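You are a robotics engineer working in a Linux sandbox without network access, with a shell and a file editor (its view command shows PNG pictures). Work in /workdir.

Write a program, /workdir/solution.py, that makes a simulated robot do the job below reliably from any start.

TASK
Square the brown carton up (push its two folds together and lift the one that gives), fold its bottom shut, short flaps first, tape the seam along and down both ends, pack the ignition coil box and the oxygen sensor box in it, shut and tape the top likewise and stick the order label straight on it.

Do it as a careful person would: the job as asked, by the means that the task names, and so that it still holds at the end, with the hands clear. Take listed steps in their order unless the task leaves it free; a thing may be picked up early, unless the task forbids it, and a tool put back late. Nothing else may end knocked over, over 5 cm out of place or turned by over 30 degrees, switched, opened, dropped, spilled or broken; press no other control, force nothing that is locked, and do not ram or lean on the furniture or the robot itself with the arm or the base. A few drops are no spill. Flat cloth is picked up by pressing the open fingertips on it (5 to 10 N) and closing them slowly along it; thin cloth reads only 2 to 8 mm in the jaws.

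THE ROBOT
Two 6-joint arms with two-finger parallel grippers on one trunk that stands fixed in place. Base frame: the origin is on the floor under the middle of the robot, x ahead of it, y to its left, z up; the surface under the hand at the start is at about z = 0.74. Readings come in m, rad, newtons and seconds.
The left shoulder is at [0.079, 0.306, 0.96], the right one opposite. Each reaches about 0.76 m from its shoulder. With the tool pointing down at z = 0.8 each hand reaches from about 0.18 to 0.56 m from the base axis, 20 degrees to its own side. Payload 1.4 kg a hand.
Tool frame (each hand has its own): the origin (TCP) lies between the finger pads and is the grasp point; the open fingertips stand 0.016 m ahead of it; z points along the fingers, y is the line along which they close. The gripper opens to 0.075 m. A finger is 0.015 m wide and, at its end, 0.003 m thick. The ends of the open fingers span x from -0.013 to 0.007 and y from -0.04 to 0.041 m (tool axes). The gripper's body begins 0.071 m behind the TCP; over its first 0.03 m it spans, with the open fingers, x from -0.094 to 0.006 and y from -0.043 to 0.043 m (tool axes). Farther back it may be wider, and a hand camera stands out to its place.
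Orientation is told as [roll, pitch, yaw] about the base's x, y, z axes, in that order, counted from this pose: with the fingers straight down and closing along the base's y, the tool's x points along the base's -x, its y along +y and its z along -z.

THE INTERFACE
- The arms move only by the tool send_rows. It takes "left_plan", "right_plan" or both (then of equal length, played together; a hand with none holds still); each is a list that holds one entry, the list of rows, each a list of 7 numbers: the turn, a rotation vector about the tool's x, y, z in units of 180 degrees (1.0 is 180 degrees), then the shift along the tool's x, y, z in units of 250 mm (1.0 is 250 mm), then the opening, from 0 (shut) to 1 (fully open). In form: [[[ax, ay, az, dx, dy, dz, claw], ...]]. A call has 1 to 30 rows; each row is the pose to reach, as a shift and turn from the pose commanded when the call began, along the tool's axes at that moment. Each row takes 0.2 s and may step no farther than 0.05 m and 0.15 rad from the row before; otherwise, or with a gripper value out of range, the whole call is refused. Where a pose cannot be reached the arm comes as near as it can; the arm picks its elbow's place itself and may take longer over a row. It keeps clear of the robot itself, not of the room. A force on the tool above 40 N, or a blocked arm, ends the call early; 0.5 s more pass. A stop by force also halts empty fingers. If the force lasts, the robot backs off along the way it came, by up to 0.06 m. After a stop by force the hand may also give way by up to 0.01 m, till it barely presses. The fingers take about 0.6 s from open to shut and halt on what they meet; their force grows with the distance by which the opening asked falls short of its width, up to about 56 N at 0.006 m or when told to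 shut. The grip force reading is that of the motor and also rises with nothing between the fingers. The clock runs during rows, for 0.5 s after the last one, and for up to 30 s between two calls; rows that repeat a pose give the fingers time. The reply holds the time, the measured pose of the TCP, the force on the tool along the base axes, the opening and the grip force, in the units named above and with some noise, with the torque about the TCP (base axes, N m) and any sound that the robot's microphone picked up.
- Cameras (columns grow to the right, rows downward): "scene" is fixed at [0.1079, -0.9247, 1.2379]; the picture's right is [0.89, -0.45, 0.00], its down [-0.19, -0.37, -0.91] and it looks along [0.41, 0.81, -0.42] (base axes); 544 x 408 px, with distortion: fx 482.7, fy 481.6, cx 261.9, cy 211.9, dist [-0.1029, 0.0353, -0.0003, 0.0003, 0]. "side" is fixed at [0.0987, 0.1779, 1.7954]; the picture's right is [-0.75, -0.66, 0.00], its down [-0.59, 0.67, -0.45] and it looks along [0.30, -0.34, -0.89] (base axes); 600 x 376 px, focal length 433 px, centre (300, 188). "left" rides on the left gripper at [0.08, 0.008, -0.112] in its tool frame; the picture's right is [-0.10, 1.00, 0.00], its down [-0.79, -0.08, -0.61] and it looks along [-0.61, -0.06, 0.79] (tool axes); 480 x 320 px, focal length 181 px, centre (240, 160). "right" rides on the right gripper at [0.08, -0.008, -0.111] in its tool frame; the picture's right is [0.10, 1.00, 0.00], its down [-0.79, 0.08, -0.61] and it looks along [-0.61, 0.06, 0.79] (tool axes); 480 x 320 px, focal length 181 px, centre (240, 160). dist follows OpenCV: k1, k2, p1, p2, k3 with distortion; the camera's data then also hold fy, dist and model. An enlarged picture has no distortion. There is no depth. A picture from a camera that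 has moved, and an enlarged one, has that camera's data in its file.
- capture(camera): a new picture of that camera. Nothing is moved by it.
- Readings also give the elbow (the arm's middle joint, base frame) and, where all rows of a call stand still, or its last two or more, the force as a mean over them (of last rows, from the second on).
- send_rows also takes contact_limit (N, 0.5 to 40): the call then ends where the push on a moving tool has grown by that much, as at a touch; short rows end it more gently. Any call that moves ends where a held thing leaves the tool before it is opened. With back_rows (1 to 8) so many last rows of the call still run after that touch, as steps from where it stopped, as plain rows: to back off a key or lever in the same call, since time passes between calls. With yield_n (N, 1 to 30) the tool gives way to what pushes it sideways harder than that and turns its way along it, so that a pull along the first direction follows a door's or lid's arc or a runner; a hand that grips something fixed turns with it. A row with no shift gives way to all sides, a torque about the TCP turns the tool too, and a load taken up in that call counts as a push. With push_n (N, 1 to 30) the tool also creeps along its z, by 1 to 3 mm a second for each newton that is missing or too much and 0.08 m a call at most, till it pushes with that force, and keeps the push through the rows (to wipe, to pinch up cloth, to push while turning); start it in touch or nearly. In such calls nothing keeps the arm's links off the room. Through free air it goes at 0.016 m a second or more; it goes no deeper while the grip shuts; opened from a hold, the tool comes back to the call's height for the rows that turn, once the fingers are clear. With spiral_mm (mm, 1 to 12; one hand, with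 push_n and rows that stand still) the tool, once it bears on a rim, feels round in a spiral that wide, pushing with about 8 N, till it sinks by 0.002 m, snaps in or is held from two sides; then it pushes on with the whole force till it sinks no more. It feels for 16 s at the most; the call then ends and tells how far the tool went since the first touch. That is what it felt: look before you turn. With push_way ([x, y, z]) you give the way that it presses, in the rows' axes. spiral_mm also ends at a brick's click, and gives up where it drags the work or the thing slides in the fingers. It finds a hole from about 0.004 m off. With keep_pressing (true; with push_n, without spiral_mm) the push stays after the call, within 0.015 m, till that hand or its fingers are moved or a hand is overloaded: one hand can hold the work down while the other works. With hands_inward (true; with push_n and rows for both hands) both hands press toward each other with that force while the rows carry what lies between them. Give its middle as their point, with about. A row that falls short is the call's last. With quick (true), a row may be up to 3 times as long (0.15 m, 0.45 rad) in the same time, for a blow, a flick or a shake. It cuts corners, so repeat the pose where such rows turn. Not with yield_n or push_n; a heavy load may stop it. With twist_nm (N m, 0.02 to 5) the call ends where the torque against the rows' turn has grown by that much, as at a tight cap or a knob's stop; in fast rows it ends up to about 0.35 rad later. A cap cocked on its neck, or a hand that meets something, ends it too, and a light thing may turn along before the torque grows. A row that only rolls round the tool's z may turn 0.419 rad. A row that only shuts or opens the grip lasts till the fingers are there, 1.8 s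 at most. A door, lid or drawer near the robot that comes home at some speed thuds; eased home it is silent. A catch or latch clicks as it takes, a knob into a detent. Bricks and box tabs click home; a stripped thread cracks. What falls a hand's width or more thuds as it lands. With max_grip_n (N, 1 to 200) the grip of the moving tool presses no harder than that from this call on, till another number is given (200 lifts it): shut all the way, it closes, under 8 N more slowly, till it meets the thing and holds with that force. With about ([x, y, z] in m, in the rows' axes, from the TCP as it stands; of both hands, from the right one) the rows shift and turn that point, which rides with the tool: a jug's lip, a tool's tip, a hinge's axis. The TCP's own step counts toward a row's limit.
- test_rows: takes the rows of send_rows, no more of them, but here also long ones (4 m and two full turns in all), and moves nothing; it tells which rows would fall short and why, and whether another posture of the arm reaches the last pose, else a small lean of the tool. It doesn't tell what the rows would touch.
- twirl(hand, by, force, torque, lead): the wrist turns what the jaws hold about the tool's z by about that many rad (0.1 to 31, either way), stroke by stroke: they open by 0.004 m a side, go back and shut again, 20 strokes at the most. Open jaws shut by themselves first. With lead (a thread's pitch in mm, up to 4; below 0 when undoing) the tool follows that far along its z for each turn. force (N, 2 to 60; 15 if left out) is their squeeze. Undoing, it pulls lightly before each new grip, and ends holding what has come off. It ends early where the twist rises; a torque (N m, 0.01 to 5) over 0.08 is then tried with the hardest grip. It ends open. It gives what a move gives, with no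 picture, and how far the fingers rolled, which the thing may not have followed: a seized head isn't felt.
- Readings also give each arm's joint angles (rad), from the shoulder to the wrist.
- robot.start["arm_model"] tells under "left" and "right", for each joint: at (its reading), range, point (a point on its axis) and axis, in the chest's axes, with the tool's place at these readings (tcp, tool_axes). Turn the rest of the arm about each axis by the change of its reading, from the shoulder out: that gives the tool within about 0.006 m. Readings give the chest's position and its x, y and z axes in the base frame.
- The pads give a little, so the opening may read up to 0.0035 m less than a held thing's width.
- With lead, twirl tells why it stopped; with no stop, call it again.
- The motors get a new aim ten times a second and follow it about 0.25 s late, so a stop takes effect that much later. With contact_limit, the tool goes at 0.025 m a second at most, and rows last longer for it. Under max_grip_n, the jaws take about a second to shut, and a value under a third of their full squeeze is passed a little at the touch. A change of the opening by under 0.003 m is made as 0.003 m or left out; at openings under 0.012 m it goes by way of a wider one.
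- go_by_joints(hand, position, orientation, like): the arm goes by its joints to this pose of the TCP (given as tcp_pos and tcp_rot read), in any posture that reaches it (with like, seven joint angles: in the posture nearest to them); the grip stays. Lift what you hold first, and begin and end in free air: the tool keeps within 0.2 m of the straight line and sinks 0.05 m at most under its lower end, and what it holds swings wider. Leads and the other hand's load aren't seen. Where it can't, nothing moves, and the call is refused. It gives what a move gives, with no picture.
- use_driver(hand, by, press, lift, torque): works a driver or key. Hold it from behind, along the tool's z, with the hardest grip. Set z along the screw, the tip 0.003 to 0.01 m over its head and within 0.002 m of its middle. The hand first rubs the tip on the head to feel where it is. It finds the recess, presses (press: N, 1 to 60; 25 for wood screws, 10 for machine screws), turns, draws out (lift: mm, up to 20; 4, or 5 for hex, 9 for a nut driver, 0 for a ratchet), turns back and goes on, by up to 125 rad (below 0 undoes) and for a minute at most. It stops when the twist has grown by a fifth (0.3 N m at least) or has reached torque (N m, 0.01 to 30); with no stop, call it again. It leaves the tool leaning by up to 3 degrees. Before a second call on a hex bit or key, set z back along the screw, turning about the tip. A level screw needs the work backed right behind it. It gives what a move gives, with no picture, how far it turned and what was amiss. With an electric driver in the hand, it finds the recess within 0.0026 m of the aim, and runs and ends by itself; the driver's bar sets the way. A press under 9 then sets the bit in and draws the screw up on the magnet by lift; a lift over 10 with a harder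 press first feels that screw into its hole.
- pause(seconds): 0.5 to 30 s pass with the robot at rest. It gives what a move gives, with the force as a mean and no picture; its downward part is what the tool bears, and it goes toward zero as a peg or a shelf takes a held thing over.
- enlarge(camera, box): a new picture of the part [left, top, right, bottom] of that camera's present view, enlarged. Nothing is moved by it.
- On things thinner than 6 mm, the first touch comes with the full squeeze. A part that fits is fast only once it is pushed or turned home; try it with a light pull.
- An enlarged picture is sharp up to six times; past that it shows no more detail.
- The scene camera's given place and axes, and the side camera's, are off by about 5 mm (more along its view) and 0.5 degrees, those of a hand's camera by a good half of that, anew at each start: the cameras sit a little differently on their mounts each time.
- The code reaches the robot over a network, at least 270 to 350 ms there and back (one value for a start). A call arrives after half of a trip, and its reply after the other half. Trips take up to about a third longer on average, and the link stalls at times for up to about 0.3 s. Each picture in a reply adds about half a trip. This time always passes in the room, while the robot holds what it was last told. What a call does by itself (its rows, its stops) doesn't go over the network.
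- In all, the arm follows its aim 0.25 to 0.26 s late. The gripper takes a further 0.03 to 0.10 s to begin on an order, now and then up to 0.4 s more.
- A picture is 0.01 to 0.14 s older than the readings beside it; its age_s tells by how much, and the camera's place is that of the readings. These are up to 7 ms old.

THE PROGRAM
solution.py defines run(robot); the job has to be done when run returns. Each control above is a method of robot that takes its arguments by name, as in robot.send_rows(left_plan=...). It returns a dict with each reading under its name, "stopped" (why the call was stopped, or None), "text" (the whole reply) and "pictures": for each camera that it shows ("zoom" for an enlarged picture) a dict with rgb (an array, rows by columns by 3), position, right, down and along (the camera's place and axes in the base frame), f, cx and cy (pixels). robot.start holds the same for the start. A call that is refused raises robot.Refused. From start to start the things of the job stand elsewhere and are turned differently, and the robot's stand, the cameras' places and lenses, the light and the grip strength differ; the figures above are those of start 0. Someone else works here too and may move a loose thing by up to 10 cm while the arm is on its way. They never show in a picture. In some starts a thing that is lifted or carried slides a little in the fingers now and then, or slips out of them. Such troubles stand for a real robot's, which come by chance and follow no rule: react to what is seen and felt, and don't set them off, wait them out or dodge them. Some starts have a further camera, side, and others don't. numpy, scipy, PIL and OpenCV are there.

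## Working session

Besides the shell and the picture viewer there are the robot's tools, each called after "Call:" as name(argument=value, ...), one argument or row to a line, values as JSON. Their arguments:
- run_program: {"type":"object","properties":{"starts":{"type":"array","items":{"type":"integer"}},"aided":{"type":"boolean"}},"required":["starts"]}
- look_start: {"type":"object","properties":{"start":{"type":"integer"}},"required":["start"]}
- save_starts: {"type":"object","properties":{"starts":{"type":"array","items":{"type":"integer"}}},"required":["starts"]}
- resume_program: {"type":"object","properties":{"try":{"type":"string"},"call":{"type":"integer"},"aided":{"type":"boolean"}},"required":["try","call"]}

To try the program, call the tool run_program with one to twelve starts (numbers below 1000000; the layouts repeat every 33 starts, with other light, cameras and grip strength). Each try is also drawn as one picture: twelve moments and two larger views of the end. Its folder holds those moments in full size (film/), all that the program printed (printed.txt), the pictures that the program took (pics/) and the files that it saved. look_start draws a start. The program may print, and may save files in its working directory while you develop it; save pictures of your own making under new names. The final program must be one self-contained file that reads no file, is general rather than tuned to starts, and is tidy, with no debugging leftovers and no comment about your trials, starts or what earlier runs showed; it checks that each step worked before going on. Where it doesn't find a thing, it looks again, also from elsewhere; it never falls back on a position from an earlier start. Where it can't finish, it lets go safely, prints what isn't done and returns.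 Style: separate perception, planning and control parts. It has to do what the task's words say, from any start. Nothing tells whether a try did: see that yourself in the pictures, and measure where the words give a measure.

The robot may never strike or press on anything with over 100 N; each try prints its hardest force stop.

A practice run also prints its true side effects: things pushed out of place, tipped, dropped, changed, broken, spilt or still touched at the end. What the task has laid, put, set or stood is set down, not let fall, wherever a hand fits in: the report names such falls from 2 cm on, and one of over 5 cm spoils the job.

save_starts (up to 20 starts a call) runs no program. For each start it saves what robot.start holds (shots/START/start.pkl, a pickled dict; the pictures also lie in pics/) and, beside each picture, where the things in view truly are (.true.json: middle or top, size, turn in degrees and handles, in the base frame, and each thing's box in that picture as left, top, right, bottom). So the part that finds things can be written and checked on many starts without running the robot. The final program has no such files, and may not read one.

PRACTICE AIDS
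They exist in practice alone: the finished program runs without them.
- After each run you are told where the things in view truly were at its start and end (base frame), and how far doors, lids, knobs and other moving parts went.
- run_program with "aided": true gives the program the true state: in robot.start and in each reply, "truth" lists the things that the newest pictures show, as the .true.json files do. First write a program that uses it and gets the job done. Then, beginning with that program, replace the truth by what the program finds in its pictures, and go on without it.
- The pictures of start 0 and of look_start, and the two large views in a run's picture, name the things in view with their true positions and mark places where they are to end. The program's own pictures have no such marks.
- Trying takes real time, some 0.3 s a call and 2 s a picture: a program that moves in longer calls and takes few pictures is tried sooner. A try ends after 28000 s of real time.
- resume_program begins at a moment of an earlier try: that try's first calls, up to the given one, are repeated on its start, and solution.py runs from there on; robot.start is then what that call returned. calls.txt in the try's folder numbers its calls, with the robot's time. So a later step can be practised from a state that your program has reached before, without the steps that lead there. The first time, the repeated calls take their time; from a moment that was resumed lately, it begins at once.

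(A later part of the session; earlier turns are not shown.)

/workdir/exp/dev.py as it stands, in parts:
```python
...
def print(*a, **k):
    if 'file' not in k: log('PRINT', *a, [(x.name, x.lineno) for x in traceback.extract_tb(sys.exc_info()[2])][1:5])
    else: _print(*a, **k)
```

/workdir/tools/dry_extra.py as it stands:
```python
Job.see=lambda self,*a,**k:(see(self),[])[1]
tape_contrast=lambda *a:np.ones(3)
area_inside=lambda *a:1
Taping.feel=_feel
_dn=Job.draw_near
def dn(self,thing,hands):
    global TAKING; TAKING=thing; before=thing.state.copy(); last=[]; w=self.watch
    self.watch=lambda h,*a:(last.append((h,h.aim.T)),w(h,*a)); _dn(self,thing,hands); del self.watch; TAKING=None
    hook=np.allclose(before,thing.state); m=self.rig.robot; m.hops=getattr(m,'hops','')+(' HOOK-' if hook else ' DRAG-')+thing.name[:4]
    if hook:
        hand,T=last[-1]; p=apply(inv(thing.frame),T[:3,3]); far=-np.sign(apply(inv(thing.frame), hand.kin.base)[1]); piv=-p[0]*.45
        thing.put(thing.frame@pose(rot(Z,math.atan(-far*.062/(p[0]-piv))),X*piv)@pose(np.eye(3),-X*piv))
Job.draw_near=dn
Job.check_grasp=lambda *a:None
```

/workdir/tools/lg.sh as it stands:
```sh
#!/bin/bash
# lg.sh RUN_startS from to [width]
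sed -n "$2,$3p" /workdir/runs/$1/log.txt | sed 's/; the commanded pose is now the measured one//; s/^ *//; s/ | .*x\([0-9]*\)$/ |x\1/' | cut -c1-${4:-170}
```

```bash
cd /workdir && cat tools/mont.py | head -20; python3 -c "
import cv2,numpy as np
a=cv2.imread('runs/067_start3/m040.jpg');b=cv2.imread('runs/067_start23/m085.jpg');c=cv2.imread('runs/067_start9/m070.jpg')
print(a.shape,b.shape,c.shape)
cv2.imwrite('/tmp/v.png',np.vstack([a[:427,:1280],b[:427,:1280],c[:427,:1280]]))"; cat src/c_vision.py | sed -n 1,250p
```

```text
import sys,cv2,numpy as np
def mont(files,out,cols=3,w=544,labels=None):
    ims=[]
    for i,f in enumerate(files):
        im=cv2.imread(f) if isinstance(f,str) else f
        im=cv2.resize(im,(w,int(round(im.shape[0]*w/im.shape[1]))),interpolation=cv2.INTER_AREA if w<im.shape[1] else cv2.INTER_CUBIC)
        lab=labels[i] if labels else (f.split('/')[-1] if isinstance(f,str) else str(i))
        cv2.putText(im,str(lab),(3,14),0,0.45,(0,0,0),3);cv2.putText(im,str(lab),(3,14),0,0.45,(0,255,255),1)
        ims.append(im)
    h=max(i.shape[0] for i in ims)
    ims=[np.pad(i,((0,h-i.shape[0]),(0,0),(0,0))) for i in ims]
    while len(ims)%cols: ims.append(np.zeros_like(ims[0]))
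    cv2.imwrite(out,np.vstack([np.hstack(ims[i:i+cols]) for i in range(0,len(ims),cols)]))
if __name__=='__main__':
    mont(sys.argv[4:],sys.argv[1],int(sys.argv[2]),int(sys.argv[3]))
(427, 1920, 3) (427, 1920, 3) (427, 1920, 3)


def ramp_up(v, low, high):
    return np.clip((v - low) / (high - low), 0, 1)


def sample(image, U):
    U = np.clip(U, -9, 9999).astype(np.float32)
    if not U.size:
        return np.zeros(U.shape[:-1], np.float32)
    flat = U.reshape(len(U), -1, 2)
    return cv2.remap(image, flat[..., 0], flat[..., 1], cv2.INTER_LINEAR, borderMode=cv2.BORDER_CONSTANT).reshape(U.shape[:-1])


def grid(x, y, step, z):
    return np.stack(np.meshgrid(np.arange(x[0], x[1] + 1e-6, step), np.arange(y[0], y[1] + 1e-6, step), z), -1)[:, :, 0]


class Picture:
    """A picture with its camera's pose, its colours and the depth of what hides the view."""

    def __init__(self, data, camera):
        self.camera, self.rgb, self.arm, self.grey = camera, data['rgb'], None, None
        u, _, v = np.linalg.svd(np.column_stack([data['right'], data['down'], data['along']]))
        self.told = self.T = pose(u @ v, data['position'])
        self.focal = vec(data['f'], data.get('fy', data['f']))
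        self.centre = vec(data['cx'], data['cy']) - 0.5
        self.dist = data.get('dist', [0] * 5)
        self.size = self.rgb.shape[1::-1]
        r, g, b = cv2.split(np.log(cv2.GaussianBlur(self.rgb.astype(np.float32), (0, 0), 0.6) + 12))
        self.light, self.warm, self.green = (r + g + b) / 3, r - b, g - (r + b) / 2
        self.free = np.full(self.light.shape, 9, np.float32)
        self.maps = {}

    def bend(self, x, y):
        k1, k2, p1, p2, k3 = self.dist
        r = np.minimum(x * x + y * y, 1.5)
        g = 1 + k1 * r + k2 * r * r + k3 * r ** 3
        return np.stack([x * g + 2 * p1 * x * y + p2 * (r + 2 * x * x), y * g + p1 * (r + 2 * y * y) + 2 * p2 * x * y], -1)

    def project(self, P, T=None):
        T = self.T if T is None else T
        C = (np.asarray(P) - T[:3, 3]) @ T[:3, :3]
        depth = np.maximum(C[..., 2], 0.005)
        return self.bend(C[..., 0] / depth, C[..., 1] / depth) * self.focal + self.centre

    def rays(self, U):
        want = p = (U - self.centre) / self.focal
        for _ in range(3):
            p = p + want - self.bend(p[..., 0], p[..., 1])
        D = np.concatenate([p, np.ones_like(p[..., :1])], -1) @ self.T[:3, :3].T
        return D / np.linalg.norm(D, axis=-1, keepdims=True)

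    def range_to(self, P):
        return np.linalg.norm(P - self.T[:3, 3], axis=-1)

    def shows(self, P):
        return sample(self.free, self.project(P)) > self.range_to(P)

    def hide(self, balls, blocks):
        """Notes how far the view reaches before it meets one of these."""
        w, h = self.size[0] // 4, self.size[1] // 4
        U = (np.stack(np.meshgrid(np.arange(w), np.arange(h)), -1) + 0.5) * self.size / (w, h) - 0.5
        rays, offset = self.rays(U.reshape(-1, 2)), balls[:, :3] - self.T[:3, 3]
        along = rays @ offset.T
        inside = balls[:, 3] ** 2 - (offset ** 2).sum(1) + along ** 2
        depth = np.where((inside > 0) & (along > 0), along - np.sqrt(np.abs(inside)), 9).min(-1)
        depth = np.min([depth] + [block.depth(self.T[:3, 3], rays) for block in blocks], 0).reshape(h, w).astype(np.float32)
        self.free = cv2.erode(cv2.resize(depth, self.size, interpolation=cv2.INTER_NEAREST), np.ones((5, 5)),
                              borderType=cv2.BORDER_CONSTANT, borderValue=0)

    def table_colour(self):
        """Brightness and hue of the commonest colour where the table lies, if enough of it shows."""
        P = grid((0.33, 0.7), (-0.6, 0.35), 0.01, TABLE).reshape(-1, 3)
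        U = self.project(P[self.shows(P)])
        if len(U) < 50:
            return []
        C = np.column_stack([sample(c, U) for c in (self.light, self.warm, self.green)])
        C = C[((C > (np.percentile(C[:, 0], 80) - 0.6, -0.16, -0.05)) & (C < (5.48, 0.29, 0.07))).all(1)]
        return [np.median(C[C[:, 1] < np.percentile(C[:, 1], 15) + 0.1], 0)] if len(C) >= 200 else []

    def colour(self, name):
        """How much each pixel looks like that colour, from 0 to 1."""
        if name not in self.maps:
            light, warm, green = self.light - self.grey[0], self.warm - self.grey[1], self.green - self.grey[2]
            self.maps[name] = {
                'brown': lambda: ramp_up(warm, 0.09, 0.24) * ramp_up(green / np.maximum(warm, 0.2), -0.2, -0.1),
                'red': lambda: ramp_up(warm / 2 - green, 0.12, 0.32) * ramp_up(green / np.maximum(warm, 0.2), -0.1, -0.25),
                'blue': lambda: ramp_up(-warm, 0.12, 0.32) * ramp_up(green + warm / 2, 0.05, -0.03),
                'green': lambda: ramp_up(green - np.abs(warm) / 5, 0.04, 0.15),
                'white': lambda: ramp_up(light, 0.05, 0.25) * ramp_up(np.abs(warm + self.grey[1] / 2), 0.27, 0.17) * ramp_up(np.abs(green), 0.12, 0.06),
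            }[name]().astype(np.float32)
        return self.maps[name]


def first_hit(picture, U, parts, poses):
    """For each pixel: the distance to the nearest part, its index and its normal."""
    rays, eye = picture.rays(U), picture.T[:3, 3]
    hits = [part.hit((eye - T[:3, 3]) @ T[:3, :3], rays @ T[:3, :3]) for part, T in zip(parts, poses)]
    depth = np.array([d for d, _ in hits])
    index, each = depth.argmin(0), np.arange(len(U))
    return depth[index, each], index, np.array([n @ T[:3, :3].T for (_, n), T in zip(hits, poses)])[index, each]


class Edges:
    """Points on the edges of the parts that a picture should show."""

    def __init__(self, picture, parts, poses, unseen_too=False):
        self.picture, rows = picture, []
        for k, (part, T) in enumerate(zip(parts, poses)):
            eye = (picture.T[:3, 3] - T[:3, 3]) @ T[:3, :3]
            facing = part.normals @ eye > part.offsets
            for a, b, f, g in part.edges:
                if facing[f] != facing[g] or (facing[f] and part.normals[f] @ part.normals[g] < 0.5):
                    A, B = part.corners[a], part.corners[b]
                    sweep = np.cross(unit(A - eye), unit(B - eye))
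                    count = int(min(np.linalg.norm(sweep) * picture.focal[0] / 6, np.linalg.norm(B - A) / 0.007) + 0.5)
                    out = T[:3, :3] @ unit(sweep) * np.sign(sweep @ (A - part.corners.mean(0)) + 1e-12)
                    rows += [(k, *(A + (B - A) * (i + 0.5) / count), *out) for i in range(count)]
        rows = np.array(rows).reshape(-1, 7)
        self.part, self.local, self.out = rows[:, 0].astype(int), rows[:, 1:4], rows[:, 4:]
        P = self.points(poses)
        self.U, self.depth = picture.project(P), picture.range_to(P)
        self.normal = picture.project(P + self.out * 1e-4) - self.U
        self.normal /= np.linalg.norm(self.normal, axis=1, keepdims=True) + 1e-12
        (d0, _, _), (d1, k1, n1), (d2, k2, n2) = (first_hit(picture, self.U + s * self.normal, parts, poses) for s in (-0.01, -1.3, 1.3))
        colours = np.array([part.colour for part in parts])
        self.colour = colours[self.part]
        self.outline = np.isinf(d2) | (colours[k2] != self.colour)
        d3, k3, _ = first_hit(picture, self.U + 4 * self.normal, parts, poses)
        step = self.outline | ((n1 * n2).sum(1) < 0.95) | (np.minimum(d2, 9) - self.depth > 0.02)
        self.outline &= (np.isinf(d3) | (colours[k3] != self.colour)) & (self.colour != 'grey')
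        keep = (d0 > self.depth - 0.002) & step & (unseen_too | picture.shows(P))
        for name in ('part', 'local', 'out', 'U', 'depth', 'normal', 'colour', 'outline'):
            setattr(self, name, getattr(self, name)[keep])

    def points(self, poses):
        T = np.array(poses)[self.part]
        return np.einsum('nij,nj->ni', T[:, :3, :3], self.local) + T[:, :3, 3]

    def offsets(self, poses, camera):
        return ((self.picture.project(self.points(poses), camera) - self.U) * self.normal).sum(1)

    def evidence(self, reach):
        """How much the picture looks like each edge, pixel by pixel across it."""
        picture, k = self.picture, np.arange(-reach, reach + 1)[None, :, None]
        if not len(self.U):
            return np.zeros((0, 2 * reach + 1), np.float32)
        line = self.U[:, None] + k * self.normal[:, None]
        beside = self.normal[:, None, ::-1] * (1.5, -1.5)

        def profile(image, kernel):
            return cv2.filter2D(sum(sample(image, line + s * beside) for s in (-1, 0, 1)) / 3, -1, np.float32([kernel]))
        slope = np.abs(profile(picture.light, (1, 0, -1)))
        peak = slope / (slope + 0.05) * (slope / (cv2.dilate(slope, np.ones((1, 3))) + 1e-6)) ** 3 * ramp_up(slope, 0.01, 0.03)
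        score = 0.6 * peak
        for name in set(self.colour[self.outline]):
            step = np.clip(profile(picture.colour(name), (0.2, 0.3, 0.5, 0, -0.5, -0.3, -0.2)), 0, 1)
            rows = self.outline & (self.colour == name)
            score[rows] = (step ** 2 * (0.6 + 0.6 * peak) + 0.2 * peak)[rows]
        return score * (sample(picture.free, line) > self.depth[:, None])


def settle(J, evidence, prior, mean, starts, widths):
    """From each start, the change that draws the edges onto the evidence; gives the best and its information."""
    reach = evidence.shape[1] // 2
    k, rows = np.arange(-reach, reach + 1, dtype=np.float32), np.arange(len(J))
    trust = min(0.6, 120 / max(len(J), 1))
    for width in widths:
        kernel = np.exp(-0.5 * (k[np.abs(k) <= 3 * width + 1] / width) ** 2)[None]
        mass, moment = (cv2.filter2D(e, -1, kernel, borderType=cv2.BORDER_CONSTANT) for e in (evidence, evidence * k))
        for _ in range(4):
            at = np.clip(starts @ J.T + reach, 0, 2 * reach - 1e-3)
            i, part = at.astype(int), at % 1
            m, s = (t[rows, i] * (1 - part) + t[rows, i + 1] * part for t in (mass, moment))
            weight = trust * m / (m + 0.3 + 0.1 * width) / max(width / 2, 0.8) ** 2
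            information = (J.T * weight[:, None]) @ J + prior
            starts = np.linalg.solve(information, ((weight * s / (m + 1e-9)) @ J + prior @ mean)[..., None])[..., 0]
    score = trust * np.log1p(m / 0.4).sum(1) - 0.5 * (((starts - mean) @ prior) * (starts - mean)).sum(1)
    return starts[score.argmax()], information[score.argmax()]


def fit(things, spreads, pictures, doubt):
    """Moves the things' states and the cameras until the edges match.

    doubt is the covariance of the poses of a held thing and the cameras. Gives their twists, the covariance of states and
    twists, and for each thing and picture how many points of the outline were found and how many sought.
    """
    parts = [part for thing in things for part in thing.parts]
    owner = np.concatenate([[i] * len(thing.parts) for i, thing in enumerate(things)])
    cuts = np.cumsum([len(thing.state) for thing in things])
    first, cameras = np.concatenate([thing.state for thing in things]), [p.T for p in pictures]
    covariance = block_diag(np.diag(np.maximum(np.concatenate(spreads), 1e-5) ** 2), doubt)
    prior, root, n = np.linalg.inv(covariance), np.linalg.cholesky(covariance), cuts[-1]

    def posed(x):
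        return [T for thing, state in zip(things, np.split(first + x[:n], cuts)) for T in thing.poses(state)]

    def aimed(x):
        return [nudged(T, twist) for T, twist in zip(cameras, x[n:].reshape(-1, 6))]
    x, rng = np.zeros(len(prior)), np.random.default_rng(0)
    for scatter, count, widths in ((1, 40, (12, 7, 4, 2.5)), (0.4, 16, (6, 3, 1.5)), (0, 1, (2, 1.2)), (0, 1, (1,))):
        poses = posed(x)
        for picture, T in zip(pictures, aimed(x)):
            picture.T = T
        edges = [Edges(picture, parts, poses) for picture in pictures]
        J = []
        for i, step in enumerate(np.eye(len(x)) * 1e-4):
            moved = posed(x + step) if i < n else poses
            J.append(np.concatenate([e.offsets(moved, T) for e, T in zip(edges, aimed(x + step))]) / 1e-4)
        J = np.array(J).T
        if len(J) < 10:
            return np.zeros(len(doubt)), covariance, np.zeros((2, len(things), len(pictures)))
        reach = int(min(110, 8 + 3 * widths[0] + 2.5 * scatter * np.median(np.linalg.norm(J @ root, axis=1))))
        evidence = np.vstack([e.evidence(reach) for e in edges])
        starts = rng.normal(size=(count, len(x))) @ root.T * scatter * np.linspace(0, 1.5, count)[:, None]
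        change, information = settle(J, evidence, prior, -x, starts, widths)
        x = x + change
    for thing, state in zip(things, np.split(first + x[:n], cuts)):
        thing.state = state
    for picture, T in zip(pictures, aimed(x)):
        picture.T = T
    found = evidence[:, reach - 2:reach + 3].max(1) > 0.25
    counts = np.zeros((2, len(things), len(pictures)))
    for i, (e, hits) in enumerate(zip(edges, np.split(found, np.cumsum([len(e.U) for e in edges])))):
        counts[..., i] = [np.bincount(owner[e.part], weights, len(things)) for weights in (e.outline & hits, e.outline)]
    return x[-len(doubt):], np.linalg.inv(information), counts


def swing(thing, index, pictures):
    """Turns a flap to the angle at which its edges stand out most, if that is clearly another one."""
    def agreement(angle):
        state = np.where(np.arange(len(thing.state)) == index, angle, thing.state)
        hits = np.vstack([Edges(picture, thing.parts, thing.poses(state)).evidence(12).reshape(-1, 5, 5).max(2) for picture in pictures])
        return (np.minimum(hits, 0.4) @ (-0.25, -0.15, 1, -0.15, -0.25) - 0.06).sum() - 4 * min(abs(angle - thing.state[index]) / 0.3, 1), state
    thing.state = max(map(agreement, np.radians(np.arange(-8, 96, 4))), key=lambda result: result[0])[1]


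def likely_places(thing, pictures, count=3):
    """Places over the table where a patch of the first part's colour and size shows."""
    corners = thing.corners()
    patch = np.vstack([c for c, part in zip(corners, thing.parts) if isinstance(thing, Carton) or part is thing.parts[0]])
    P = grid((0.12, 0.95), (-0.85, 0.5), 0.01, patch[:, 2].mean())
    seen = [p.shows(P) for p in pictures]
    share = sum(sample(p.colour(thing.parts[0].colour), p.project(P)) * s for p, s in zip(pictures, seen)) / (sum(seen) + 0.5)
    size = np.linalg.norm(patch[:, :2].std(0)) / 0.025
    blob = cv2.GaussianBlur(share ** 2, (0, 0), size) - cv2.GaussianBlur(share ** 2, (0, 0), 2 * size)
    peaks = np.where(blob >= cv2.dilate(blob, np.ones((11, 11))), blob, -1).ravel()
    return P.reshape(-1, 3)[np.argsort(-peaks)[:count], :2], apply(inv(thing.frame), patch.mean(0))
```

View /tmp/v.png

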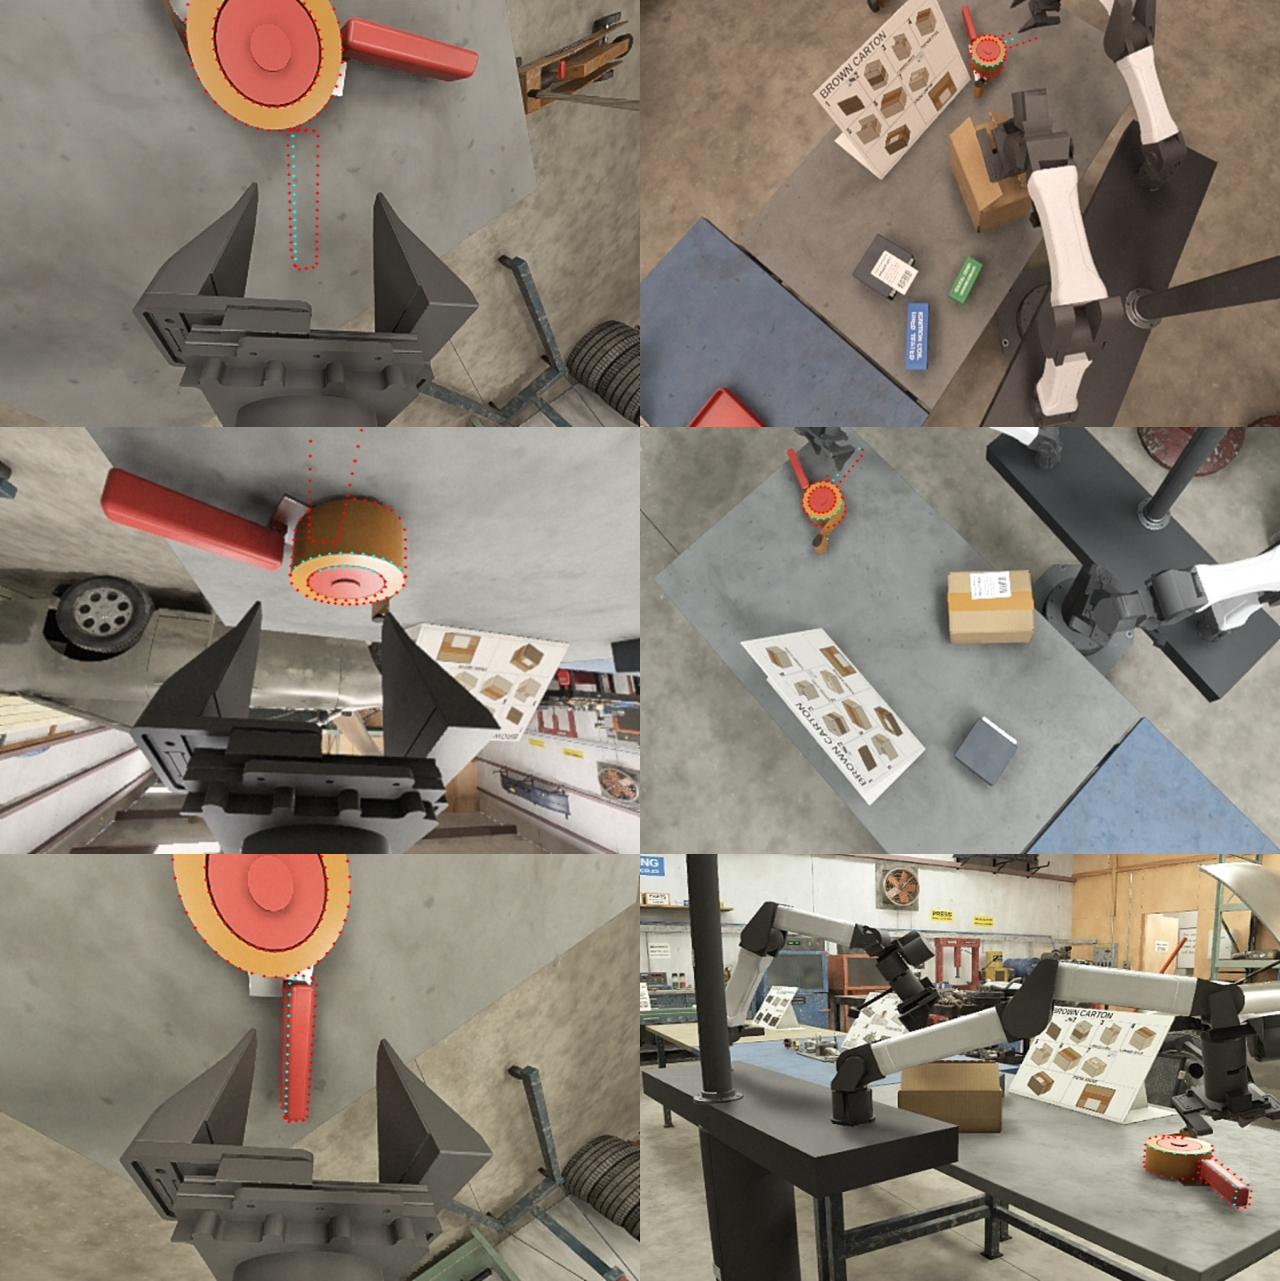

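```bash
cd /workdir && cat src/c_vision.py | sed -n 250,480p
```

```text
def search(thing, pictures):
    """Puts the thing where its outline fits the pictures best, anywhere on the table."""
    places, middle = likely_places(thing, pictures)
    margin = 0.03 * np.linalg.norm(np.ptp(np.vstack(thing.corners()), axis=0)) + 0.003
    shifts = grid(both(5 * margin), both(5 * margin), margin, 0).reshape(-1, 1, 3)
    best = -np.inf, thing.state
    for place in places:
        for yaw in np.radians(thing.yaws):
            state = np.r_[place - (rot(Z, yaw) @ middle)[:2], yaw, thing.state[3:]]
            poses, score = thing.poses(state), np.zeros(len(shifts))
            for picture in (p for p in pictures if p.shows(vec(*place, TABLE + middle[2]) + 2 * shifts).any()):
                edges = Edges(picture, thing.parts, poses, unseen_too=True)
                chosen = np.flatnonzero(edges.outline)[::edges.outline.sum() // 50 + 1]
                for name in set(edges.colour[chosen]):
                    rows = chosen[edges.colour[chosen] == name]
                    P, out = edges.points(poses)[rows] + shifts, edges.out[rows] * margin
                    inside, outside = (sample(picture.colour(name), picture.project(P + s * out)) for s in (-1, 1))
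                    score += ((inside - outside * 0.8 - 0.1) * picture.shows(P)).sum(1) / len(chosen)
            if score.max() > best[0]:
                state[:2] += shifts[score.argmax(), 0, :2]
                best = score.max(), state
    thing.state = best[1]


def table_edge(pictures, things):
    """The table's near edge as a frame whose x points onto the table: the nearest clear line before the things."""
    along = np.arange(-0.6, 0.35, 0.01)
    depths, slopes = np.arange(0.12, 0.42, 0.002), np.arange(-0.3, 0.3, 0.005)
    P = grid((-0.1, 0.64), (along[0], along[-1]), 0.002, TABLE)
    votes, seen = 0, 0.3
    for picture in pictures:
        U, shown = picture.project(P), cv2.erode(picture.shows(P).astype(np.float32), np.ones((3, 15)))
        slope = sum(np.abs(cv2.filter2D(cv2.blur(sample(c, U), (1, 5)), -1, np.float32([(-1, -1, 0, 1, 1)]))) * w
                    for c, w in ((picture.light, 1), (picture.warm, 2)))
        slope = np.maximum(slope - cv2.blur(slope, (21, 1)), 0)
        votes, seen = votes + cv2.dilate(slope / (slope + 0.06), np.ones((1, 3))) * shown, seen + shown
    votes = (votes / seen)[::5].astype(np.float32)
    lines = depths[:, None, None] + slopes[:, None] * along
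    support = votes[np.arange(len(along)), np.round((lines + 0.1) / 0.002).astype(int)].mean(-1)
    for thing in things:
        support *= depths[:, None] + slopes * thing.state[1] < thing.state[0] - 0.02
    i, j = np.unravel_index((support * (1 + 3 * depths[:, None])).argmax(), support.shape)
    return flat_pose(depths[i], 0, -math.atan(slopes[j]))


def tape_contrast(carton, pictures):
    """How much warmer in hue than the board beside it the track is: down one end, along the seam and down the other end."""
    def contrast(picture, along, height, normal):
        P = apply(top, [(x * side, along, height) for x in (0.008, 0.013, 0.038, 0.045) for side in (1, -1)])
        if picture.shows(P).all() and unit(picture.T[:3, 3] - P[0]) @ top[:3, :3] @ normal > 0.25:
            return sample(picture.warm, picture.project(P)) @ np.repeat((0.25, -0.25), 4)
        return np.nan
    top, end, depths = carton.top, LENGTH / 2 + BOARD, (-0.041, -0.024, -0.008)
    track = [(-end, z, -Y) for z in depths] + [(y, BOARD / 2, Z) for y in np.linspace(*both(0.097), 12)] + [(end, z, Y) for z in depths[::-1]]
    return np.fmax.reduce([[contrast(picture, *spot) for spot in track] for picture in pictures])


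def area_inside(item, carton, pictures):
    """The share of the item's top that shows in the open carton."""
    P = apply(carton.frame, grid(both(WIDTH / 2), both(LENGTH / 2), 0.005, item.size[2] + 2 * BOARD).reshape(-1, 3))
    shown = [sample(p.colour(item.parts[0].colour), p.project(P))
             * (first_hit(p, p.project(P), carton.parts, carton.poses(carton.state))[0] > p.range_to(P)) for p in pictures]
    return (np.max(shown, 0) > 0.4).sum() * 0.005 ** 2 / (item.size[0] * item.size[1])


class Calibration:
    """A Kalman filter for how far the arms and the cameras truly lie from their readings."""
    OFFSET, DRIFT, FLEX, BASE, MOUNT = slice(0, 6), slice(6, 12), slice(12, 14), slice(14, 17), slice(17, 23)
    ARM_DOUBT = [rad(1.8)] * 6 + [rad(0.15)] * 6 + [0.0003, 0.0015] + [0.005] * 3 + [0.002] * 3 + [rad(0.3)] * 3
    CAMERA_DOUBT = [0.006] * 3 + [rad(0.5)] * 3
    NOISE = [0.0007] * 3 + [rad(0.12)] * 3
    GIVE = vec(0.0012, 0.007)

    def __init__(self):
        self.where = {'left': np.arange(23), 'right': 23 + np.arange(23), 'scene': 46 + np.arange(6), 'side': 52 + np.arange(6)}
        self.first = np.square(self.ARM_DOUBT * 2 + self.CAMERA_DOUBT * 2)
        self.x, self.P = 0 * self.first, np.diag(self.first)

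    def of(self, name):
        return self.x[self.where[name]]

    def joint_errors(self, side, torque):
        x = self.of(side)
        return x[self.OFFSET] + x[self.DRIFT] + np.repeat(self.GIVE + x[self.FLEX], 3) * torque

    def base_error(self, side):
        return self.of(side)[self.BASE]

    def forget(self, side, travel):
        """The part of an arm's error that belongs to its posture fades as the joints travel."""
        keep = np.ones(len(self.x))
        keep[self.where[side][self.DRIFT]] = math.exp(-travel / 2)
        self.x, self.P = self.x * keep, self.P * np.outer(keep, keep) + np.diag(self.first * (1 - keep ** 2))

    def slopes(self, side, kin, q, torque, point=None):
        """How the shift of a point on the tool, and the tool's turn, depend on the errors."""
        J, H = kin.jacobian(q + self.joint_errors(side, torque), point), np.zeros((6, len(self.x)))
        H[:, self.where[side][:self.MOUNT.start]] = np.hstack([J, J, (J * torque).reshape(6, 2, 3).sum(2), np.eye(6, 3)])
        return H

    def aim(self, picture):
        """Gives the picture its camera's likeliest pose, and tells how that depends on the errors."""
        x, T, H = self.of(picture.camera), picture.told, np.zeros((6, len(self.x)))
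        if picture.arm:
            kin, q, torque = picture.arm
            T = shifted(kin.fk(q + self.joint_errors(picture.camera, torque)) @ inv(kin.fk(q)) @ T, x[self.BASE])
            H = self.slopes(picture.camera, *picture.arm, T[:3, 3])
        axes = H[:, self.where[picture.camera][-6:]] = np.kron(np.eye(2), T[:3, :3] if picture.arm else np.eye(3))
        picture.T = nudged(T, axes @ x[-6:])
        return H

    def doubt(self, H):
        return H @ self.P @ H.T + np.diag(np.square(self.NOISE * (len(H) // 6)))

    def learn(self, H, doubt, twists, covariance):
        gain = self.P @ H.T @ np.linalg.inv(doubt)
        self.x, self.P = self.x + gain @ twists, self.P + gain @ (covariance - doubt) @ gain.T


class Eyes:
    """Takes pictures, finds the things in them and keeps the calibration up to date."""

    def __init__(self, robot, hands, calibration):
        self.robot, self.hands, self.calibration = robot, {hand.side: hand for hand in hands}, calibration
        self.first = {name: Picture(data, name) for name, data in robot.start['pictures'].items()}
        self.mounts = {side: inv(hand.kin.fk(hand.q)) @ self.first[side].told for side, hand in self.hands.items()}
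        self.fixed = [name for name in self.first if name not in self.hands]
        self.greys = {name: [] for name in self.first}

    def place(self, picture, blocks):
        """Sets the camera's pose, and marks what the robot and the blocks hide."""
        hand = self.hands.get(picture.camera)
        picture.arm = hand and (hand.kin, hand.kin.ik(picture.told @ inv(self.mounts[hand.side]))[0], hand.torque)
        self.calibration.aim(picture)
        balls = []
        for other in self.hands.values():
            P, r = arm_balls(other.kin, other.kin.ik(other.pose)[0][None], hand_balls(other.width))
            balls.append(np.c_[P[0], r][:-3] if other is hand else np.c_[P[0], r + 0.01])
        picture.hide(np.vstack(balls), [*TRUNK, *blocks])
        return picture

    def preview(self, camera, blocks):
        """A stand-in for the picture that the camera would take now."""
        picture, hand = self.first[camera], self.hands.get(camera)
        if hand:
            picture.told = hand.kin.fk(hand.q) @ self.mounts[camera]
        return self.place(picture, blocks)

    def picture(self, camera, blocks=()):
        picture = self.place(Picture(self.robot.capture(camera=camera)['pictures'][camera], camera), blocks)
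        self.greys[camera] += picture.table_colour()
        greys = self.greys[camera] or [(np.median(picture.light), 0.05, 0.01)]
        picture.grey = np.median(greys, 0)
        picture.grey[0] += np.clip(greys[-1][0] - picture.grey[0], -0.15, 0.1)
        return picture

    def pictures(self, thing, blocks, most=3):
        """New pictures from the cameras that have the best view of the thing."""
        def worth(camera):
            return Edges(self.preview(camera, blocks), thing.parts, thing.poses(thing.state)).outline.sum()
        worths = {camera: worth(camera) for camera in self.first}
        cameras = [*self.hands, *sorted(self.fixed, key=worths.get, reverse=True)]
        return [self.picture(camera, blocks) for camera in [c for c in cameras if worths[c] >= 0.3 * max(worths.values())][:most]]

    def aim(self, pictures):
        return np.vstack([self.calibration.aim(picture) for picture in pictures])

    def doubt(self, thing, pictures):
        """How the poses of the cameras, and of the thing if it is held, depend on the errors; and their covariance."""
        H, slip = self.aim(pictures), 0
        if isinstance(thing, Held):
            hand, slip = thing.hand, np.pad(thing.slip, (0, len(H)))
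            H = np.vstack([self.calibration.slopes(hand.side, hand.kin, hand.q, hand.torque), H])
        return H, self.calibration.doubt(H) + slip

    def match(self, things, spreads, pictures):
        """Fits the things to the pictures, without those that disagree; gives the share of the outline found, or 0."""
        states, pictures = [thing.state for thing in things], list(pictures)
        while pictures:
            H, doubt = self.doubt(things[-1], pictures)
            twists, covariance, (found, sought) = fit(things, spreads, pictures, doubt)
            by_picture = (found.sum(0) + 4) / (sought.sum(0) + 6)
            if by_picture.min() > 0.5 and all(found.sum(1) > 0.5 * sought.sum(1) + 3):
                self.calibration.learn(H, doubt, twists, covariance[-len(H):, -len(H):])
                return found.sum() / sought.sum()
            for thing, state in zip(things, states):
                thing.state = state
            if by_picture.max() < 0.75:
                break
            del pictures[by_picture.argmin()]
        return 0

    def follow(self, thing, spread, pictures):
        """Fits a thing that is about where it is thought to be; flaps in doubt are tried at all angles."""
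        state, loose = thing.state, [i for i in range(4, len(spread)) if spread[i] >= Carton.LOOSE and isinstance(thing, Carton)]
        if loose:
            fit([thing], [spread], pictures, self.doubt(thing, pictures)[1])
            for index in loose:
                swing(thing, index, pictures)
        found = self.match([thing], [spread], pictures)
        thing.state = thing.state if found else state
        return found

    def find(self, thing, pictures):
        """Searches the whole table for the thing, in each shape that it may have."""
        best = 0, thing.state
        for thing.state in thing.shapes():
            self.aim(pictures)
            search(thing, pictures)
            found = self.follow(thing, thing.spread(0.015, 0.15, *thing.play), pictures)
            best = (found, thing.state) if found > best[0] else best
            if found > 0.8:
                break
        found, thing.state = best
        return found

    def locate(self, thing, spread, pictures):
        return self.follow(thing, spread, pictures) or self.find(thing, pictures)

    def settle_stance(self, carton, pictures):
        """Decides whether the carton has come into its new stance or is still in the former one."""
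        results = []
        for carton.stance, carton.taped, carton.state in ((carton.stance, carton.taped, carton.state), carton.former):
            results.append((self.find(carton, pictures), carton.stance, carton.taped, carton.state))
        found, carton.stance, carton.taped, carton.state = max(results)
        carton.former = None if found else carton.former
        return found
```

```bash
cd /workdir && tools/lg.sh 067_start18 16 25 420; echo ...; tools/lg.sh 067_start20 336 348 420; echo; cat tools/lib.py; cat exp/force.py
```

```text
m8 ok gun [525 -522] [-3.9] E[-3 2] 0 t0 |x1
. 36 c19 seize:1691 |r [469 -539 752] e[-1 -1 -0] F[-1 0 0] w75.0 lw=2
. 38 c20 seize:1692 |r [468 -539 752] e[-2 -1 -1] F[-1 1 2] w21.8 lw=2
. 40 c21 take:1701 |r [469 -537 779] e[-1 0 -4] F[0 0 -4] w26.2 lw=2
. 44 c22 put:1709 |r [453 -651 789] e[2 1 6] F[-3 2 -4] w21.7 lw=2
. 46 c23 put:1710 |r [455 -656 781] e[5 -4 30] F[-5 5 10] w21.7 lw=2
TEXT send_rows ["right hand out of reach, approached as far as the arm can: row 1 (row 1: the arm can't take that pose from this posture; short by 0.0 m and 0.07 rad)"]
. 50 c25 release:1704 |r [456 -654 781] e[0 0 0] F[-0 0 -0] w75.0 lw=2
PRINT Trying to lay the gun ready: an arm fell short of its aim [('park_gun', 1757), ('carry', 1726), ('put', 1712), ('leave', 1715)]
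. 51 c26 let_go:1639 |r [455 -654 780] e[-1 -1 -1] F[-2 1 0] w75.0 lw=2
...
. 1103 c425 take_label:2052 |l [440 296 816] e[1 1 1] F[-0 -0 2] w36.1 C[462 -60 792] -40 t90 lw=89 ft=90 rt=90 bt=90 lt=90
. 1105 c426 take_label:2053 |l [440 296 820] e[1 2 5] F[-1 -1 3] w0.4 C[462 -60 792] -40 t90 lw=89 ft=90 rt=90 bt=90 lt=90
. 1109 c427 take_label:2054 |l [432 289 996] e[-0 3 1] F[-0 -1 -1] w0.4 C[462 -60 792] -40 t90 lw=89 ft=90 rt=90 bt=90 lt=90
. 1113 c428 watch:1580 |r [189 -509 1033] e[3 -0 4] F[1 -1 1] w74.9 C[462 -60 792] -40 t90 lw=89 ft=90 lt=90
. 1116 c429 lay_label:2065 |l [353 -115 989] e[-1 2 5] F[1 3 -0] w0.4 C[462 -60 792] -40 t90 lw=89 ft=90 rt=90 bt=90 lt=90
. 1121 c430 lay_label:2067 |l [353 -120 862] e[-1 -2 -3] F[0 2 0] w0.4 C[462 -60 792] -40 t90 lw=89 ft=90 rt=90 bt=90 lt=90
. 1125 c431 lay_label:2068 |r [449 -199 894] e[-2 -3 -1] F[1 -0 0] w31.9 C[462 -60 792] -40 t90 lw=89 ft=90 rt=90 bt=90 lt=90
m62 ok label [381 -146] [-38.5] E[-0 2] -0 t14 |x1
. 1130 c435 lay_label:2076 |r [410 -171 848] e[2 -3 2] F[-1 1 12] w31.9 C[462 -60 792] -40 t90 lw=89 ft=90 rt=90 bt=90 lt=90
TEXT send_rows ['left hand out of reach, approached as far as the arm can: row 8 (row 8: the arm would meet the other arm; short by 0.008 m and 0.0 rad)']
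. 1134 c437 lay_label:2077 |l [327 -121 876] e[1 0 -0] F[1 1 -1] w15.2 C[462 -60 792] -40 t90 lw=89 ft=90 rt=90 bt=90 lt=90
PRINT Trying to lay the label on: an arm fell short of its aim [('lay_label', 2077), ('go', 1560), ('move', 1508), ('play', 2189)]
. 1135 c438 let_go:1639 |l [329 -122 875] e[2 -0 -1] F[0 1 2] w15.2 C[462 -60 792] -40 t90 lw=89 ft=90 rt=90 bt=90 lt=90

import sys,time,os; sys.path.insert(0,'/workdir/tools')
from util import *
for _f in sorted(glob.glob('/workdir/src/*.py'))+['/workdir/exp/dev.py']: exec(compile(open(_f).read(),_f,'exec'))
print=log=_print
_s=start(5); K={h:Kinematics(_s['arm_model'][h],np.array(_s['chest position'])) for h in('left','right')}
_st = Job.slide_tube
def _st2(self):
    k = int(self.rig.robot.start['left_tcp_pos'][0] * 1e4) % 6
    if (k, self.carton.stance) in ((0, 0), (1, 0), (2, 2)):
        log('FORCED SLIDE'); goal = flat_pose(self.spot[0] - 0.03, self.flat_spot[1, 3] - 0.025, rad(12))
        for hand in self.rig.hands: self.travel(hand, sliding(hand, self.carton.frame, goal)[0])
        self.rig.move({hand: sliding(hand, self.carton.frame, goal) for hand in self.rig.hands})
        self.carton.put(goal); self.see(self.carton, 0.015, 0.1, 0.1)
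    _st(self)
Job.slide_tube = _st2
```

```bash
cd /workdir && for s in 11 12 15 16 18 19 20 22 23 30 9; do echo "== $s"; grep -h "TAPE\|INSIDE\|HELD\|FORCED" runs/067_start$s/log.txt | sed 's/.*HELD/HELD/' | cut -c1-110; done; cat tools/dry.py | head -70
```

```text
== 11
HELD slip [-3 0 3] [0.0 0.9 -0.0] roller [3 -157 -22] R[3 -157 -14] | sc94/100 ri38/50 le72/103 si54/62 x8
  TAPE 28 28 33 53 52 52 50 50 49 48 47 47 48 48 47 58 54 53
  INSIDE ignition coil box 0.99
  INSIDE oxygen sensor box 1.13
HELD slip [-3 0 2] [0.0 6.1 -0.0] roller [19 -161 -21] R[14 -160 -14] | sc95/96 ri42/54 le70/103 si50/55 x7
  TAPE 37 36 34 52 51 49 50 50 49 49 48 47 46 44 43 50 48 46
== 12
HELD slip [-2 0 2] [0.0 0.4 -0.0] roller [-0 -161 -26] R[1 -160 -20] | sc106/116 ri36/47 le76/101 si65/80 x6
  TAPE 30 32 38 55 52 52 51 49 48 46 45 46 48 49 52 62 61 60
  INSIDE ignition coil box 0.98
  INSIDE oxygen sensor box 1.13
HELD slip [-3 0 2] [0.0 0.5 0.0] roller [-1 -163 -20] R[-2 -159 -14] | sc109/118 ri39/47 le77/101 si56/68 x5
  TAPE 39 34 32 52 48 46 46 46 44 44 43 44 46 47 49 51 49 48
== 15
HELD slip [-4 0 3] [0.0 -0.9 0.0] roller [-7 -163 -20] R[-6 -162 -14] | sc118/125 ri33/44 le87/105 si74/88 x12
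  TAPE 30 28 28 52 53 53 54 52 52 51 49 48 49 49 50 58 56 57
FORCED SLIDE
  INSIDE oxygen sensor box 1.11
  INSIDE ignition coil box 0.95
HELD slip [-2 0 3] [0.0 0.0 0.0] roller [-2 -158 -19] R[-2 -158 -14] | sc134/144 ri37/45 le79/103 si69/80 x5
  TAPE 29 28 31 56 50 49 47 46 46 43 43 42 43 45 47 53 52 49
== 16
FORCED SLIDE
HELD slip [-2 0 2] [0.0 0.6 0.0] roller [-4 -162 -21] R[-6 -162 -15] | sc136/145 ri36/48 le77/100 si88/106 x6
  TAPE 29 33 36 49 47 48 47 47 45 43 42 42 41 43 45 58 59 56
  INSIDE oxygen sensor box 1.16
  INSIDE ignition coil box 0.99
HELD slip [-5 0 3] [0.0 0.5 -0.0] roller [-6 -163 -28] R[-7 -161 -21] | sc126/135 ri39/49 le76/100 si65/77 x9
  TAPE 37 34 35 48 45 44 44 41 39 36 34 35 37 39 42 57 57 52
== 18
HELD slip [-2 0 4] [0.0 0.7 -0.0] roller [1 -159 -15] R[-1 -162 -9] | sc143/160 ri37/48 le91/107 si32/40 x11
  TAPE 26 29 35 58 57 55 55 52 52 50 52 51 54 53 56 60 58 58
FORCED SLIDE
  INSIDE oxygen sensor box 1.11
  INSIDE ignition coil box 1.10
HELD slip [-3 0 3] [0.0 1.1 0.0] roller [2 -159 -24] R[-0 -157 -18] | sc136/159 ri40/47 le78/103 si31/36 x6
  TAPE 32 27 26 58 53 53 54 52 51 50 50 51 52 52 53 53 50 48
== 19
HELD slip [-1 0 4] [0.0 1.7 0.0] roller [4 -159 -14] R[-2 -161 -8] | sc88/92 ri40/51 le74/106 si22/29 x8
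  TAPE 31 32 34 52 51 52 52 52 50 50 48 49 50 51 53 64 61 62
  INSIDE ignition coil box 1.00
  INSIDE oxygen sensor box 1.10
HELD slip [-0 0 2] [0.0 1.5 0.0] roller [7 -159 -15] R[4 -158 -8] | sc89/93 ri43/52 le76/103 si29/35 x2
  TAPE 41 40 40 54 52 52 51 50 49 48 49 50 50 51 53 61 58 56
== 20
FORCED SLIDE
HELD slip [-2 0 2] [0.0 1.8 0.0] roller [6 -159 -14] R[1 -162 -6] | sc103/116 ri39/48 le71/99 si85/93 x6
  TAPE 36 41 44 50 51 50 50 51 49 48 47 47 49 49 53 62 63 62
  INSIDE ignition coil box 1.01
  INSIDE oxygen sensor box 1.09
HELD slip [-3 0 3] [0.0 1.6 0.0] roller [5 -160 -22] R[2 -162 -15] | sc109/121 ri39/47 le70/100 si83/87 x6
  TAPE 43 40 39 52 46 46 45 45 44 45 44 44 45 46 50 60 58 56
== 22
FORCED SLIDE
HELD slip [-3 0 3] [0.0 1.0 0.0] roller [2 -159 -21] R[-0 -158 -14] | sc107/112 ri39/47 le72/100 si57/62 x12
  TAPE 40 41 46 51 55 52 52 50 47 47 46 46 46 47 47 64 65 64
  INSIDE ignition coil box 1.03
  INSIDE oxygen sensor box 1.10
HELD slip [-2 0 3] [0.0 0.8 0.0] roller [2 -161 -20] R[-1 -158 -12] | sc101/109 ri39/46 le74/100 si52/56 x6
  TAPE 43 42 43 54 51 49 48 47 44 43 44 42 44 47 48 56 49 48
== 23
HELD slip [-2 0 2] [-0.0 0.5 0.0] roller [-0 -157 -25] R[-1 -159 -19] | sc59/73 ri37/47 le73/101 si91/109 x3
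  TAPE 22 20 19 51 52 54 56 55 56 55 55 54 55 52 53 62 60 59
  INSIDE ignition coil box 0.96
  INSIDE oxygen sensor box 1.17
HELD slip [-3 0 -2] [-0.0 1.9 0.0] roller [4 -156 -25] R[0 -156 -19] | sc55/60 ri43/51 le75/102 si76/86 x6
  TAPE 36 33 33 58 55 55 54 53 52 50 49 50 50 50 52 60 59 57
== 30
HELD slip [0 0 2] [-0.0 1.5 0.0] roller [4 -159 -19] R[-1 -162 -15] | sc148/157 ri38/50 le73/99 si52/59 x8
  TAPE 31 34 40 52 54 54 53 51 50 50 50 50 50 50 52 59 58 56
  INSIDE ignition coil box 1.01
  INSIDE oxygen sensor box 1.12
HELD slip [-9 0 2] [0.0 5.2 -0.0] roller [17 -161 -30] R[12 -159 -26] | sc129/140 ri37/51 le73/104 si53/57 x25
  TAPE 32 27 29 53 52 52 51 50 49 48 49 50 50 51 52 52 50 47
== 9
HELD slip [-2 0 4] [0.0 0.1 0.0] roller [-3 -161 -22] R[-3 -163 -17] | sc91/97 ri35/47 le80/102 si34/46 x8
  TAPE 43 40 41 55 53 52 51 50 48 46 45 45 45 46 49 58 58 57
  INSIDE ignition coil box 0.99
  INSIDE oxygen sensor box 1.08
"""kinematic dry run of the job on the saved layouts: dry.py [-v] [-from k] STARTS"""
exec(open('/workdir/tools/lib.py').read())
import traceback
LAY=pickle.load(open('/workdir/tools/layouts.pkl','rb'))
LAY[0]['things']['tape gun']=vec(.587,-.612,0); LAY[15]['things']['tape gun']=vec(.533,-.565,-.1)
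class Mock:
    class Refused(Exception): pass
    def __init__(s,n):
        s.start=start(n); s.t=0; s.calls=0
        s.T={h:pose(from_rpy(s.start[h+'_tcp_rot']),s.start[h+'_tcp_pos']) for h in K}
    def rep(s):
        s.calls+=1; r=dict(stopped=None,text='')
        for h in s.job.rig.hands:
            T=h.kin.fk(h.wanted); r[h.side+'_tcp_pos']=T[:3,3]; r[h.side+'_tcp_rot']=to_rpy(T[:3,:3]); r[h.side+'_gripper_width']=max(s.w.get(h.side,.075),s.held)
        return r
    w={}; held=.003
    def send_rows(s,**k):
        for h in K:
            if h+'_plan' in k:
                rows=k[h+'_plan'][0]; T0=s.T[h]; assert len(rows)<=30
                for r in rows:
                    T=T0@pose(from_rotvec(np.array(r[:3])*np.pi),np.array(r[3:6])*.25); d,a=gap(T,s.T[h]); assert d<=0.05 and a<=0.15,(d,a); s.T[h]=T; s.w[h]=r[6]*.075
        s.t+=.2*len(rows)+.9; return s.rep()
    def go_by_joints(s,**k): return s.rep()
    def pause(s,seconds): s.t+=seconds; return s.rep()
STAT={}
def note(k,v): STAT[k]=min(STAT.get(k,9),v)
_play=Rig.play
def play(self,plans,**o):
    job=self.robot.job; n=len(next(iter(plans.values()))); B={}; mine={}
    for h in self.hands:
        Q=np.array([h.kin.ik(a.T)[0] for a in plans.get(h,[h.aim]*n)]); B[h]=arm_balls(h.kin,Q,h.balls())
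        if h in plans:
            c=h.side[0]; M=[h.posture(a) for a in plans[h]]; mine['m'+c]=min(m[2].min() for m in M)
            bl=job.blocks(job.carton,*([TAKING] if TAKING else []))
            if bl: mine['obst'+c]=min((b.distance(B[h][0])-B[h][1]).min() for b in bl)
            mine['body'+c]=clearance(h.kin,np.array([m[1] for m in M]),hand_balls(h.width),[],floor=0).min()
            mine['cam'+c]=(B[h][0][:,[*range(8),31,32,35],2]-B[h][1][[*range(8),31,32,35]]).min()-TABLE
            if sys._getframe(1).f_code.co_name=='travel' and job.on_table and n>8: mine['cart'+c]=(job.carton.blocks()[0].distance(B[h][0])-B[h][1])[2:-4].min()
    (P,a),(S,b)=B.values(); mine['arms']=(np.linalg.norm(P[:,:,None]-S[:,None],axis=3)-a[:,None]-b).min()
    for k,v in mine.items(): note(k,v)
    if VERB and bad(mine):
        f=[x for x in traceback.extract_stack() if 'f_job' in x.filename and x.name not in('go','travel')][-1]; print('       line',f.lineno,f.line[:70],bad(mine))
    return _play(self,plans,**o)
Rig.play=play
def bad(d): return ' '.join('%s=%.3f'%(k,v) for k,v in d.items() if v<(.012 if k[0]=='m' else .008))
TAKING=None
for nm in ('take','put','seize'):
    def wrapf(f,nm=nm):
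        def g(self,hand,*a):
            global TAKING; old=TAKING; TAKING=a[0] if nm!='put' else hand.load; self.rig.robot.held=TAKING.width
            try: return f(self,hand,*a)
            finally: TAKING=old; self.rig.robot.held=.003
        return g
    setattr(Job,nm,wrapf(getattr(Job,nm)))
def see(self,*a,**k): self.rig.robot.looks+=1
Job.see=see
if os.path.exists('/workdir/tools/dry_extra.py'): exec(open('/workdir/tools/dry_extra.py').read())
def make(n):
    m=Mock(n); m.looks=0; job=m.job=Job(m)
    job.on_table=[job.carton,*job.items,job.feeder,job.gun,job.leaflet]
    for t,k in zip(job.on_table,('carton','coil','sensor','label feeder','tape gun','leaflet')): t.state=LAY[n]['things'][k].copy()
    job.edge=LAY[n]['edge']; job.choose_spot()
    for h in job.rig.hands: job.watch(h)
    return m,job
args=sys.argv[1:]; VERB='-v' in args; args=[a for a in args if a!='-v']; upto=99
if args and args[0]=='-to': upto=int(args[1]); args=args[2:]
if __name__=='__main__':
  for n in map(int,args):
    t0=time.time(); m,job=make(n); out=[]
```

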